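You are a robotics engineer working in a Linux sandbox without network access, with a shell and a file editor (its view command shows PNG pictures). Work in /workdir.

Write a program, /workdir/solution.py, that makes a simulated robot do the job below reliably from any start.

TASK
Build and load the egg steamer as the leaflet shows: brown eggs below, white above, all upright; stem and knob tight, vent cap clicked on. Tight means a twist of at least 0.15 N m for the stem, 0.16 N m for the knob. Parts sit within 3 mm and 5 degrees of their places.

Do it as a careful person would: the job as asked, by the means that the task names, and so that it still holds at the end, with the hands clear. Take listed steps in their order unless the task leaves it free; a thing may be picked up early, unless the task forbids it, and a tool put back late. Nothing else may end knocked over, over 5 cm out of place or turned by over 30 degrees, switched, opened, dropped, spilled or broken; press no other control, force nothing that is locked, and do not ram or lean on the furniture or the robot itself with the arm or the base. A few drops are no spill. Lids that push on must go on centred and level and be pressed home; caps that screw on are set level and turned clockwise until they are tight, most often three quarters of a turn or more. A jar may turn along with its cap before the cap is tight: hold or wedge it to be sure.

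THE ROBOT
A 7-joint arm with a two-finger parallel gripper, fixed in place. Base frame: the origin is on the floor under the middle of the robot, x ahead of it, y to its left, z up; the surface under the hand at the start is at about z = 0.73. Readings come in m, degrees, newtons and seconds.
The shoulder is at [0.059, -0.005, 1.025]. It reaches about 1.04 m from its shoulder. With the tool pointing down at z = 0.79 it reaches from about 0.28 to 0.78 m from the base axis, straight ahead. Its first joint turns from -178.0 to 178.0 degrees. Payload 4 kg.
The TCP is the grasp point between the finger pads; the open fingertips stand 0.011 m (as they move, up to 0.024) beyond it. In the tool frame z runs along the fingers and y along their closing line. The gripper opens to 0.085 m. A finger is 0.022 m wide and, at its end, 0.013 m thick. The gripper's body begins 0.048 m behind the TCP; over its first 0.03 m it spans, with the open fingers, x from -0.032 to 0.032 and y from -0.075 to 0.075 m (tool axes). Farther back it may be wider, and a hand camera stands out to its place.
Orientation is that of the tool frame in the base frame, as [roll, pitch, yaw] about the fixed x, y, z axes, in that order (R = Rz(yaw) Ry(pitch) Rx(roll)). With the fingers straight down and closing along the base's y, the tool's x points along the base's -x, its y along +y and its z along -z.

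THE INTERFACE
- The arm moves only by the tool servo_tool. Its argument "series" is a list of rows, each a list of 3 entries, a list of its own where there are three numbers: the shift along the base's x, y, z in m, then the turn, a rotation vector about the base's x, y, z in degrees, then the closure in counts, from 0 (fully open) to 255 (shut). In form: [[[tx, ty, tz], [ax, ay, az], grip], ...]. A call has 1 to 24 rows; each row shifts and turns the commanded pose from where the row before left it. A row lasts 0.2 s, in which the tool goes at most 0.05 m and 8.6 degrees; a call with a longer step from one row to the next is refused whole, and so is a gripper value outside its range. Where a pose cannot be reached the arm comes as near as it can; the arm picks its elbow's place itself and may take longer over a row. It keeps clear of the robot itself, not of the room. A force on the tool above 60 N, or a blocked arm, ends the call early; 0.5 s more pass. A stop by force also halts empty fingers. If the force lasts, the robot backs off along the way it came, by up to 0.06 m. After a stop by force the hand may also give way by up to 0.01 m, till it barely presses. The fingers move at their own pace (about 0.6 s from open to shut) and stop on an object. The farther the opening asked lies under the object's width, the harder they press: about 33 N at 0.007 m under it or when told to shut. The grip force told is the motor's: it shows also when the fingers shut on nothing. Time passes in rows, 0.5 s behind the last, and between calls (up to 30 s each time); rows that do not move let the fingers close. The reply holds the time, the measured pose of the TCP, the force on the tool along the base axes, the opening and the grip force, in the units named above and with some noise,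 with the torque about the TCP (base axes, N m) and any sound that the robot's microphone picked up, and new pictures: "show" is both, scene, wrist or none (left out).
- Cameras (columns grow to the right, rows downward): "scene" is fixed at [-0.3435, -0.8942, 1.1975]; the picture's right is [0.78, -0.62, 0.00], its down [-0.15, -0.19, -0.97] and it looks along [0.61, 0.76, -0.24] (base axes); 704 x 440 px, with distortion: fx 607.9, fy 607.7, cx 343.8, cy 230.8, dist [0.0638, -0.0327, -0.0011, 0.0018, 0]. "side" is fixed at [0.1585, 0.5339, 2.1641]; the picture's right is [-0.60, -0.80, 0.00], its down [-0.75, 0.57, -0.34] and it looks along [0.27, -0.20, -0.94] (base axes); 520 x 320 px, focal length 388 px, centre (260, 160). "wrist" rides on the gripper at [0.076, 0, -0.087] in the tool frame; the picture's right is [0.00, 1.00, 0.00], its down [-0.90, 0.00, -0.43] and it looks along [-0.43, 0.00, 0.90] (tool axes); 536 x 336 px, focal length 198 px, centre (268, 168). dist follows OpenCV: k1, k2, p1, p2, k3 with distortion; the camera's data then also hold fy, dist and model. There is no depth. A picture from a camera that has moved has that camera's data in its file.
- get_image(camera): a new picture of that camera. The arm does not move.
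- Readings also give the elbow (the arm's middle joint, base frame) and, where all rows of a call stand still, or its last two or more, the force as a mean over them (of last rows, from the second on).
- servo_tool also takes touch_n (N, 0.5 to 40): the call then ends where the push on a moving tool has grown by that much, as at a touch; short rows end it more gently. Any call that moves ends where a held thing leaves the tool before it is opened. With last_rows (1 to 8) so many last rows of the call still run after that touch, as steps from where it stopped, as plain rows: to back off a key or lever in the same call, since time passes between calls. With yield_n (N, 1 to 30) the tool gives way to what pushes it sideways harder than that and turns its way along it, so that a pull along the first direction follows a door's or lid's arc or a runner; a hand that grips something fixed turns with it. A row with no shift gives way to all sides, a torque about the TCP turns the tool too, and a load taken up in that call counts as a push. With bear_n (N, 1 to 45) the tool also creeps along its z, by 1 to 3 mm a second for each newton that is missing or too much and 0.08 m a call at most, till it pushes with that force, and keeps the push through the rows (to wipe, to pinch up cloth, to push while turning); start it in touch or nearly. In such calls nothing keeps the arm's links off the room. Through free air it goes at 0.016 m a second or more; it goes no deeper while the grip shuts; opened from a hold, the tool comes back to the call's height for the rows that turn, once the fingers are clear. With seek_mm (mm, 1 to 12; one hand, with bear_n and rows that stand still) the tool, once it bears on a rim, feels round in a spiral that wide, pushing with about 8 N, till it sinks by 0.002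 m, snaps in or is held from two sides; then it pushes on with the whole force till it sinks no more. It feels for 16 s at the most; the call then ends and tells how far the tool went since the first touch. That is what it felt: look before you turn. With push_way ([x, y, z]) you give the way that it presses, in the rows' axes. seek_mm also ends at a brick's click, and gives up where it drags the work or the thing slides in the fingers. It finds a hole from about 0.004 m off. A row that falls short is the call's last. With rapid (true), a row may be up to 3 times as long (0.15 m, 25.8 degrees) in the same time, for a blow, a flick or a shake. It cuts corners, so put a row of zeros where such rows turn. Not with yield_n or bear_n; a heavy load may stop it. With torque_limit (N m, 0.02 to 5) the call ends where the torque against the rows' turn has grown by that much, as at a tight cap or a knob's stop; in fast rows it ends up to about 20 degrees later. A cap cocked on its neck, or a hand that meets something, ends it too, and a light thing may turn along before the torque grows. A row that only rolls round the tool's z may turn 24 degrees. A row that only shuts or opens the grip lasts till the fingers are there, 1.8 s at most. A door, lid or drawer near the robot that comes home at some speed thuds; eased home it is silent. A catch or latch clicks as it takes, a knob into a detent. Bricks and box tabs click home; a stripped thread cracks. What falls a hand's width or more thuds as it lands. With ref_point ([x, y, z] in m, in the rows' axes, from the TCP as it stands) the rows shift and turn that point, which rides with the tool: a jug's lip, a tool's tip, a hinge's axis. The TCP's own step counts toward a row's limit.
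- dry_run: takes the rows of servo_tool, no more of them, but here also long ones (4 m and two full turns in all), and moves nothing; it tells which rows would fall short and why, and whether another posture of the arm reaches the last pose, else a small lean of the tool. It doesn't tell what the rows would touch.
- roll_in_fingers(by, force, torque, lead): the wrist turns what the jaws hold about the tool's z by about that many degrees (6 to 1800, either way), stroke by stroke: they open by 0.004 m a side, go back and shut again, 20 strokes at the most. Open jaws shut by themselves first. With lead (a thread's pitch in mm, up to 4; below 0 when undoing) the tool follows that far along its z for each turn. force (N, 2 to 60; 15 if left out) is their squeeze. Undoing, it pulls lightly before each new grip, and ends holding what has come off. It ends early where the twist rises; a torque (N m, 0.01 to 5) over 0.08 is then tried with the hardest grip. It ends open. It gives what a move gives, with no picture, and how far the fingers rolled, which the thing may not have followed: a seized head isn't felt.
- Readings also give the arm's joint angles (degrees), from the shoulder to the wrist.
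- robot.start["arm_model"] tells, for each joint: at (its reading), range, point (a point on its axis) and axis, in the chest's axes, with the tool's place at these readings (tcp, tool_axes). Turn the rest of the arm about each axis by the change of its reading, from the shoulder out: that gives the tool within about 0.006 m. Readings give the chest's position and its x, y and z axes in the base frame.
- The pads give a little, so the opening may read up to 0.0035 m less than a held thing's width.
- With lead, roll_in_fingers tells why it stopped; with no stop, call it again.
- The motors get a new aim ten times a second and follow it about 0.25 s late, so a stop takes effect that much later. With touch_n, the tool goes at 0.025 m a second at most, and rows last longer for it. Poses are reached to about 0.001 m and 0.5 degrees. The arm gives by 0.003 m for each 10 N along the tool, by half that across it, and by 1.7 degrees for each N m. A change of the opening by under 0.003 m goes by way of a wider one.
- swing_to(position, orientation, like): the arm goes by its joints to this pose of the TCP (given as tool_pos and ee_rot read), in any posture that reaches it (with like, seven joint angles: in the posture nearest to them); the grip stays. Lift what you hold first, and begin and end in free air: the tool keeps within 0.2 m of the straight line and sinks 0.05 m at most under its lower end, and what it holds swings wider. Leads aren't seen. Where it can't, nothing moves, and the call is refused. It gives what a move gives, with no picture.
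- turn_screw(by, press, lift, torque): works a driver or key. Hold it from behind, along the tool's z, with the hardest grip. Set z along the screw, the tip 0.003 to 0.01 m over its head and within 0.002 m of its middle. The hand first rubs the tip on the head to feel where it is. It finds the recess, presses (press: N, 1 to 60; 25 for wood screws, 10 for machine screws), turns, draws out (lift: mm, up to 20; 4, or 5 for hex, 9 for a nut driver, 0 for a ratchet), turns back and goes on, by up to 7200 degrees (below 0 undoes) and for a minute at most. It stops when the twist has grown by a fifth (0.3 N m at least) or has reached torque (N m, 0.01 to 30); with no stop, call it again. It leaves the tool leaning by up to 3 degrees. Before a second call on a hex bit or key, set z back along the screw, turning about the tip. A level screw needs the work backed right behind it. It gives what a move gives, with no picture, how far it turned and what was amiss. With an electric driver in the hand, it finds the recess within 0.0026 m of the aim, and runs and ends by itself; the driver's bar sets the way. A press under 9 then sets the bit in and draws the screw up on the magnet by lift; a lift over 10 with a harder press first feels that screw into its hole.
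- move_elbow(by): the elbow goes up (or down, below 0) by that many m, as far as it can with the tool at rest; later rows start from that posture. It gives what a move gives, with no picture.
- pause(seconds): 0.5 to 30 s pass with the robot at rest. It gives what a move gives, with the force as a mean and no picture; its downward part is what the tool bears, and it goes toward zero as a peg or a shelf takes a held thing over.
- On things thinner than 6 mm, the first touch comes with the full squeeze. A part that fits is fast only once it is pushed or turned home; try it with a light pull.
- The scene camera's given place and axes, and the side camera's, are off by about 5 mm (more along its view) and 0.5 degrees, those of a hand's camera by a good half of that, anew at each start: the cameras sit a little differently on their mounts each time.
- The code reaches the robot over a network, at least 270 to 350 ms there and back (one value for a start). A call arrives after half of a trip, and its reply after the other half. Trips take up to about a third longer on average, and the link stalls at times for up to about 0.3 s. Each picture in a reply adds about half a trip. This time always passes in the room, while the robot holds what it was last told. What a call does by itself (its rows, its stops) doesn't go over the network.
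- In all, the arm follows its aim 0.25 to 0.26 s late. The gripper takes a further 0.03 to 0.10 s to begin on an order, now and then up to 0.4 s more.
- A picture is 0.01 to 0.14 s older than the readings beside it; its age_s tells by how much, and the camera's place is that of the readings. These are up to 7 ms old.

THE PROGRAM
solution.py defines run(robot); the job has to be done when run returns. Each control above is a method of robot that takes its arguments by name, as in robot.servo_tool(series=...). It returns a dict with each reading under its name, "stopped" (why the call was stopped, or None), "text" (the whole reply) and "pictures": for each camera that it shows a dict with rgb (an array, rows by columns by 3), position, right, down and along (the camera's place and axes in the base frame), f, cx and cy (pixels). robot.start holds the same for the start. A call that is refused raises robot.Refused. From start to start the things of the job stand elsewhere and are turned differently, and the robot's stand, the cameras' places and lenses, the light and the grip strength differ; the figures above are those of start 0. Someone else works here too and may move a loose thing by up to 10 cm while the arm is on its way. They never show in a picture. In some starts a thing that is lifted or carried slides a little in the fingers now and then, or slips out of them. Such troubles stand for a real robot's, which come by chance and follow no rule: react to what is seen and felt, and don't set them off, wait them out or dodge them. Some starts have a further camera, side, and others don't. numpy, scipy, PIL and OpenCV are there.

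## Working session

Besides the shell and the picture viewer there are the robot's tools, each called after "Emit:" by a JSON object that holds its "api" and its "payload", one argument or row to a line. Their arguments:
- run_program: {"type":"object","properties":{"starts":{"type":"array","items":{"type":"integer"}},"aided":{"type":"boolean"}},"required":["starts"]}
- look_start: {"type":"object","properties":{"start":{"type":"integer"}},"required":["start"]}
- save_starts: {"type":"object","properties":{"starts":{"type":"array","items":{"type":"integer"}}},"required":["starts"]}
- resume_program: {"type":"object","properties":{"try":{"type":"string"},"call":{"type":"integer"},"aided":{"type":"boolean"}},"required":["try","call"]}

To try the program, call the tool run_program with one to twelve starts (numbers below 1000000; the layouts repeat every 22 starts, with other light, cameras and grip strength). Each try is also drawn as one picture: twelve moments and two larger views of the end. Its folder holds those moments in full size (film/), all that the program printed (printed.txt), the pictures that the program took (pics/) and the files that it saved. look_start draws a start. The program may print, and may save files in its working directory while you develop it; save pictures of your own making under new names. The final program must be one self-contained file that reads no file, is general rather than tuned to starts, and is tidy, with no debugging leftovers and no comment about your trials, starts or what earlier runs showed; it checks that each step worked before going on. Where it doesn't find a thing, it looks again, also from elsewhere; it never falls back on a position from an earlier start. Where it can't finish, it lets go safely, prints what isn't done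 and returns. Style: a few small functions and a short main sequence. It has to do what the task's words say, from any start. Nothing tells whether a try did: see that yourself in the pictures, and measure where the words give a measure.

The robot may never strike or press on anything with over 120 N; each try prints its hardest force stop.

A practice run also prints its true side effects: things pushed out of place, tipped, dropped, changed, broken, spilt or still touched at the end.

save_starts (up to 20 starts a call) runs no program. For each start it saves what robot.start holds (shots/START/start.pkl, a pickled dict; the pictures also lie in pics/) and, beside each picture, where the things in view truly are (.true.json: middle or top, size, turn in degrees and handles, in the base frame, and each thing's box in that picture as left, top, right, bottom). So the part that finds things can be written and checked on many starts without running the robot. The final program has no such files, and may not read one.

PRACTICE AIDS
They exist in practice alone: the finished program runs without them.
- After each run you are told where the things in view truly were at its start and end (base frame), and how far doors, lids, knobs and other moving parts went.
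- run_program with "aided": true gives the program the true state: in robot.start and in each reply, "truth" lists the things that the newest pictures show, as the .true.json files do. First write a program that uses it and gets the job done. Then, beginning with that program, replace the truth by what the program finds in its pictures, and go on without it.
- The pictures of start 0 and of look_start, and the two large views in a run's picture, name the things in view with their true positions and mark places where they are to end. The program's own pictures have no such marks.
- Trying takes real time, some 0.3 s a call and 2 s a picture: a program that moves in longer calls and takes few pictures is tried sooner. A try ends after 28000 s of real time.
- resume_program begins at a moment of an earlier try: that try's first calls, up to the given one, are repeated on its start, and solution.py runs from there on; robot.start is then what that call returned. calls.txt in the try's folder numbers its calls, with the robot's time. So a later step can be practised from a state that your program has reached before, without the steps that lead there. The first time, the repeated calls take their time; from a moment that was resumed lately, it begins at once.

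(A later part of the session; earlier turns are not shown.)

View /workdir/runs/049_start198/film.png

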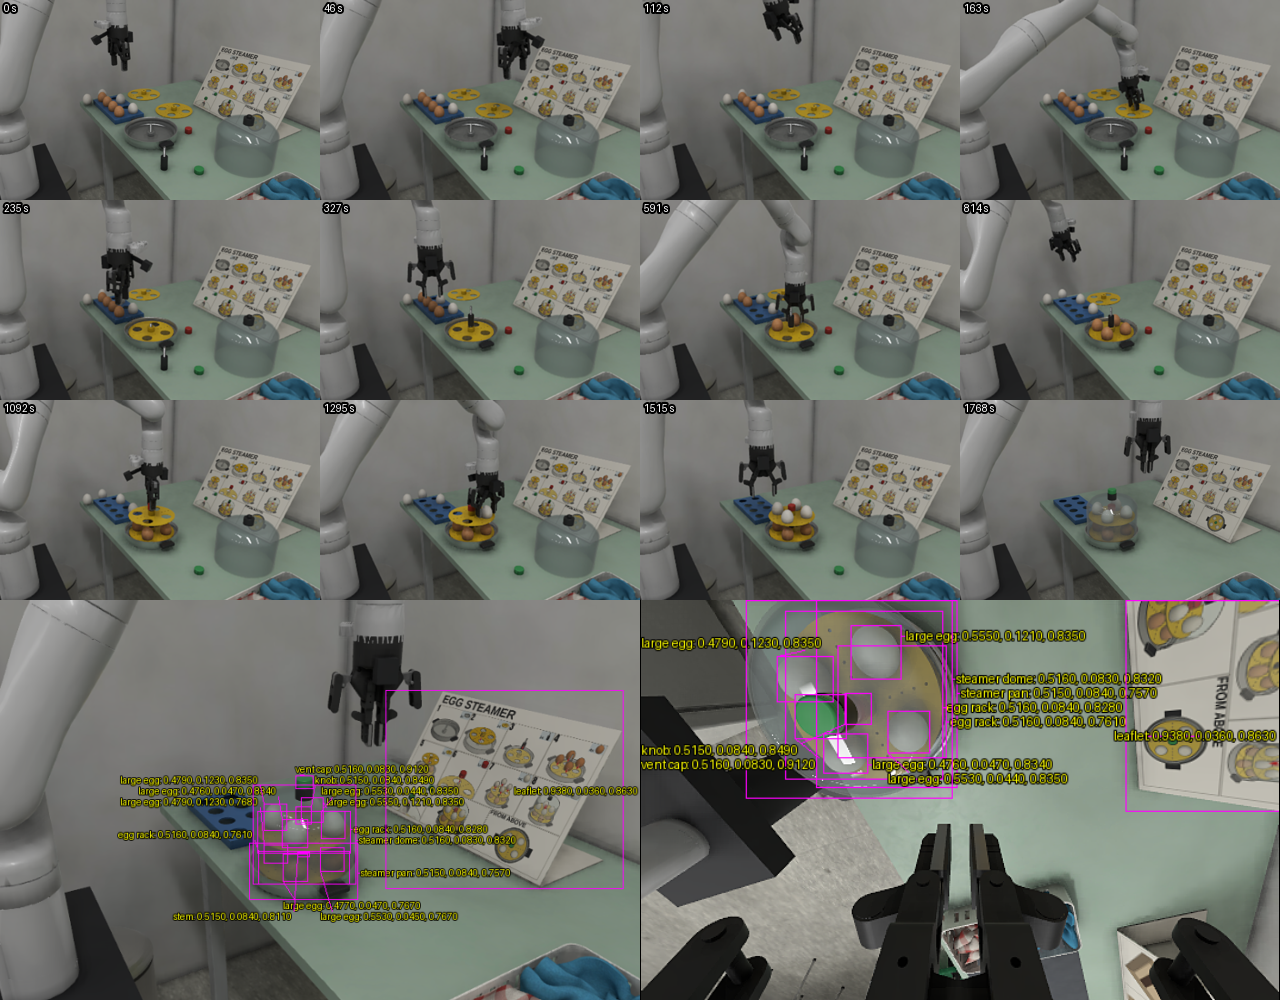

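View /workdir/runs/049_start199/film.png

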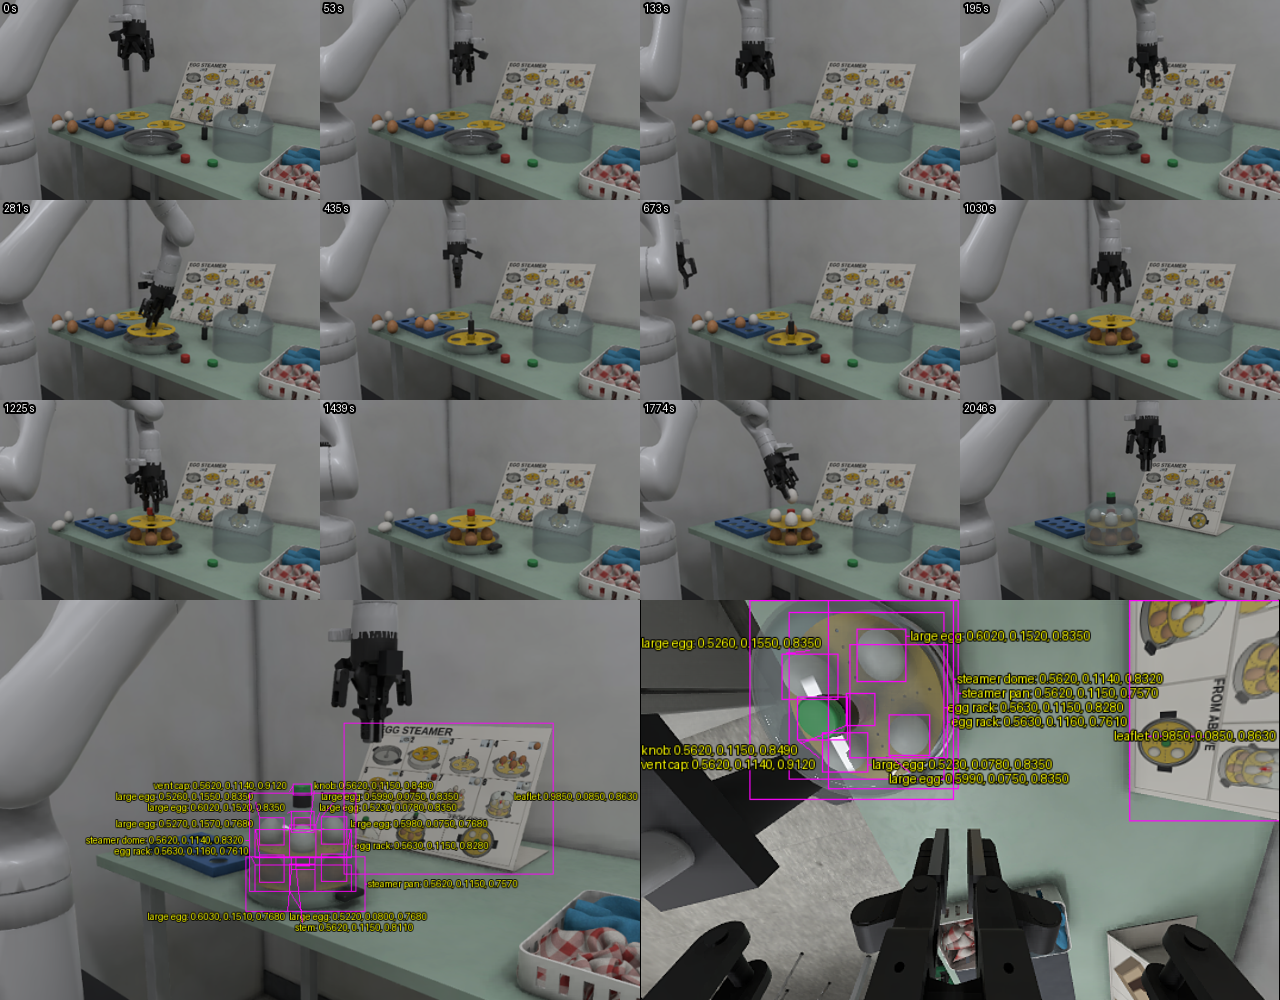

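View /workdir/runs/049_start200/film.png

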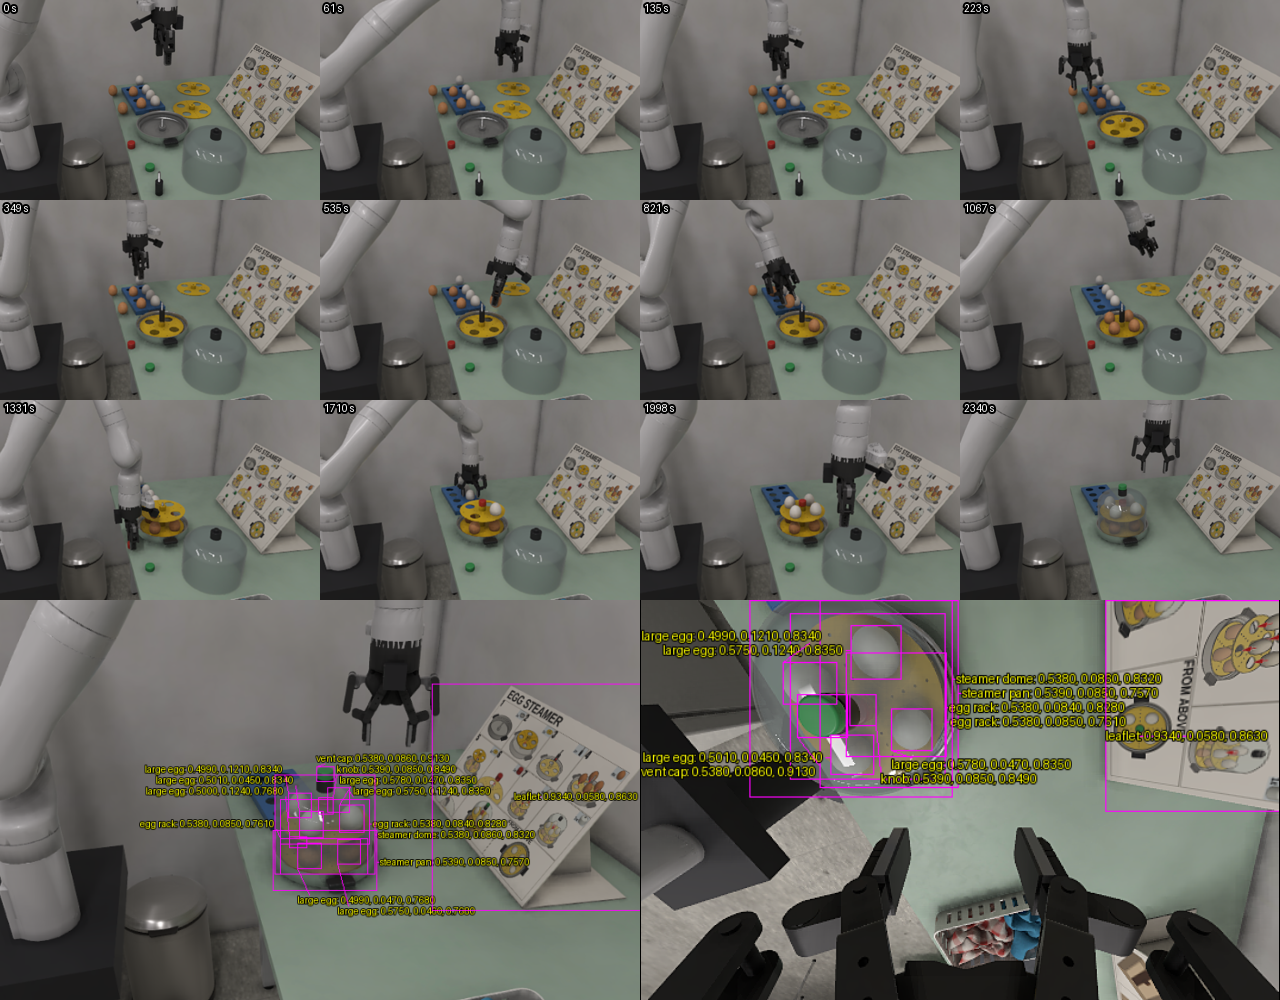

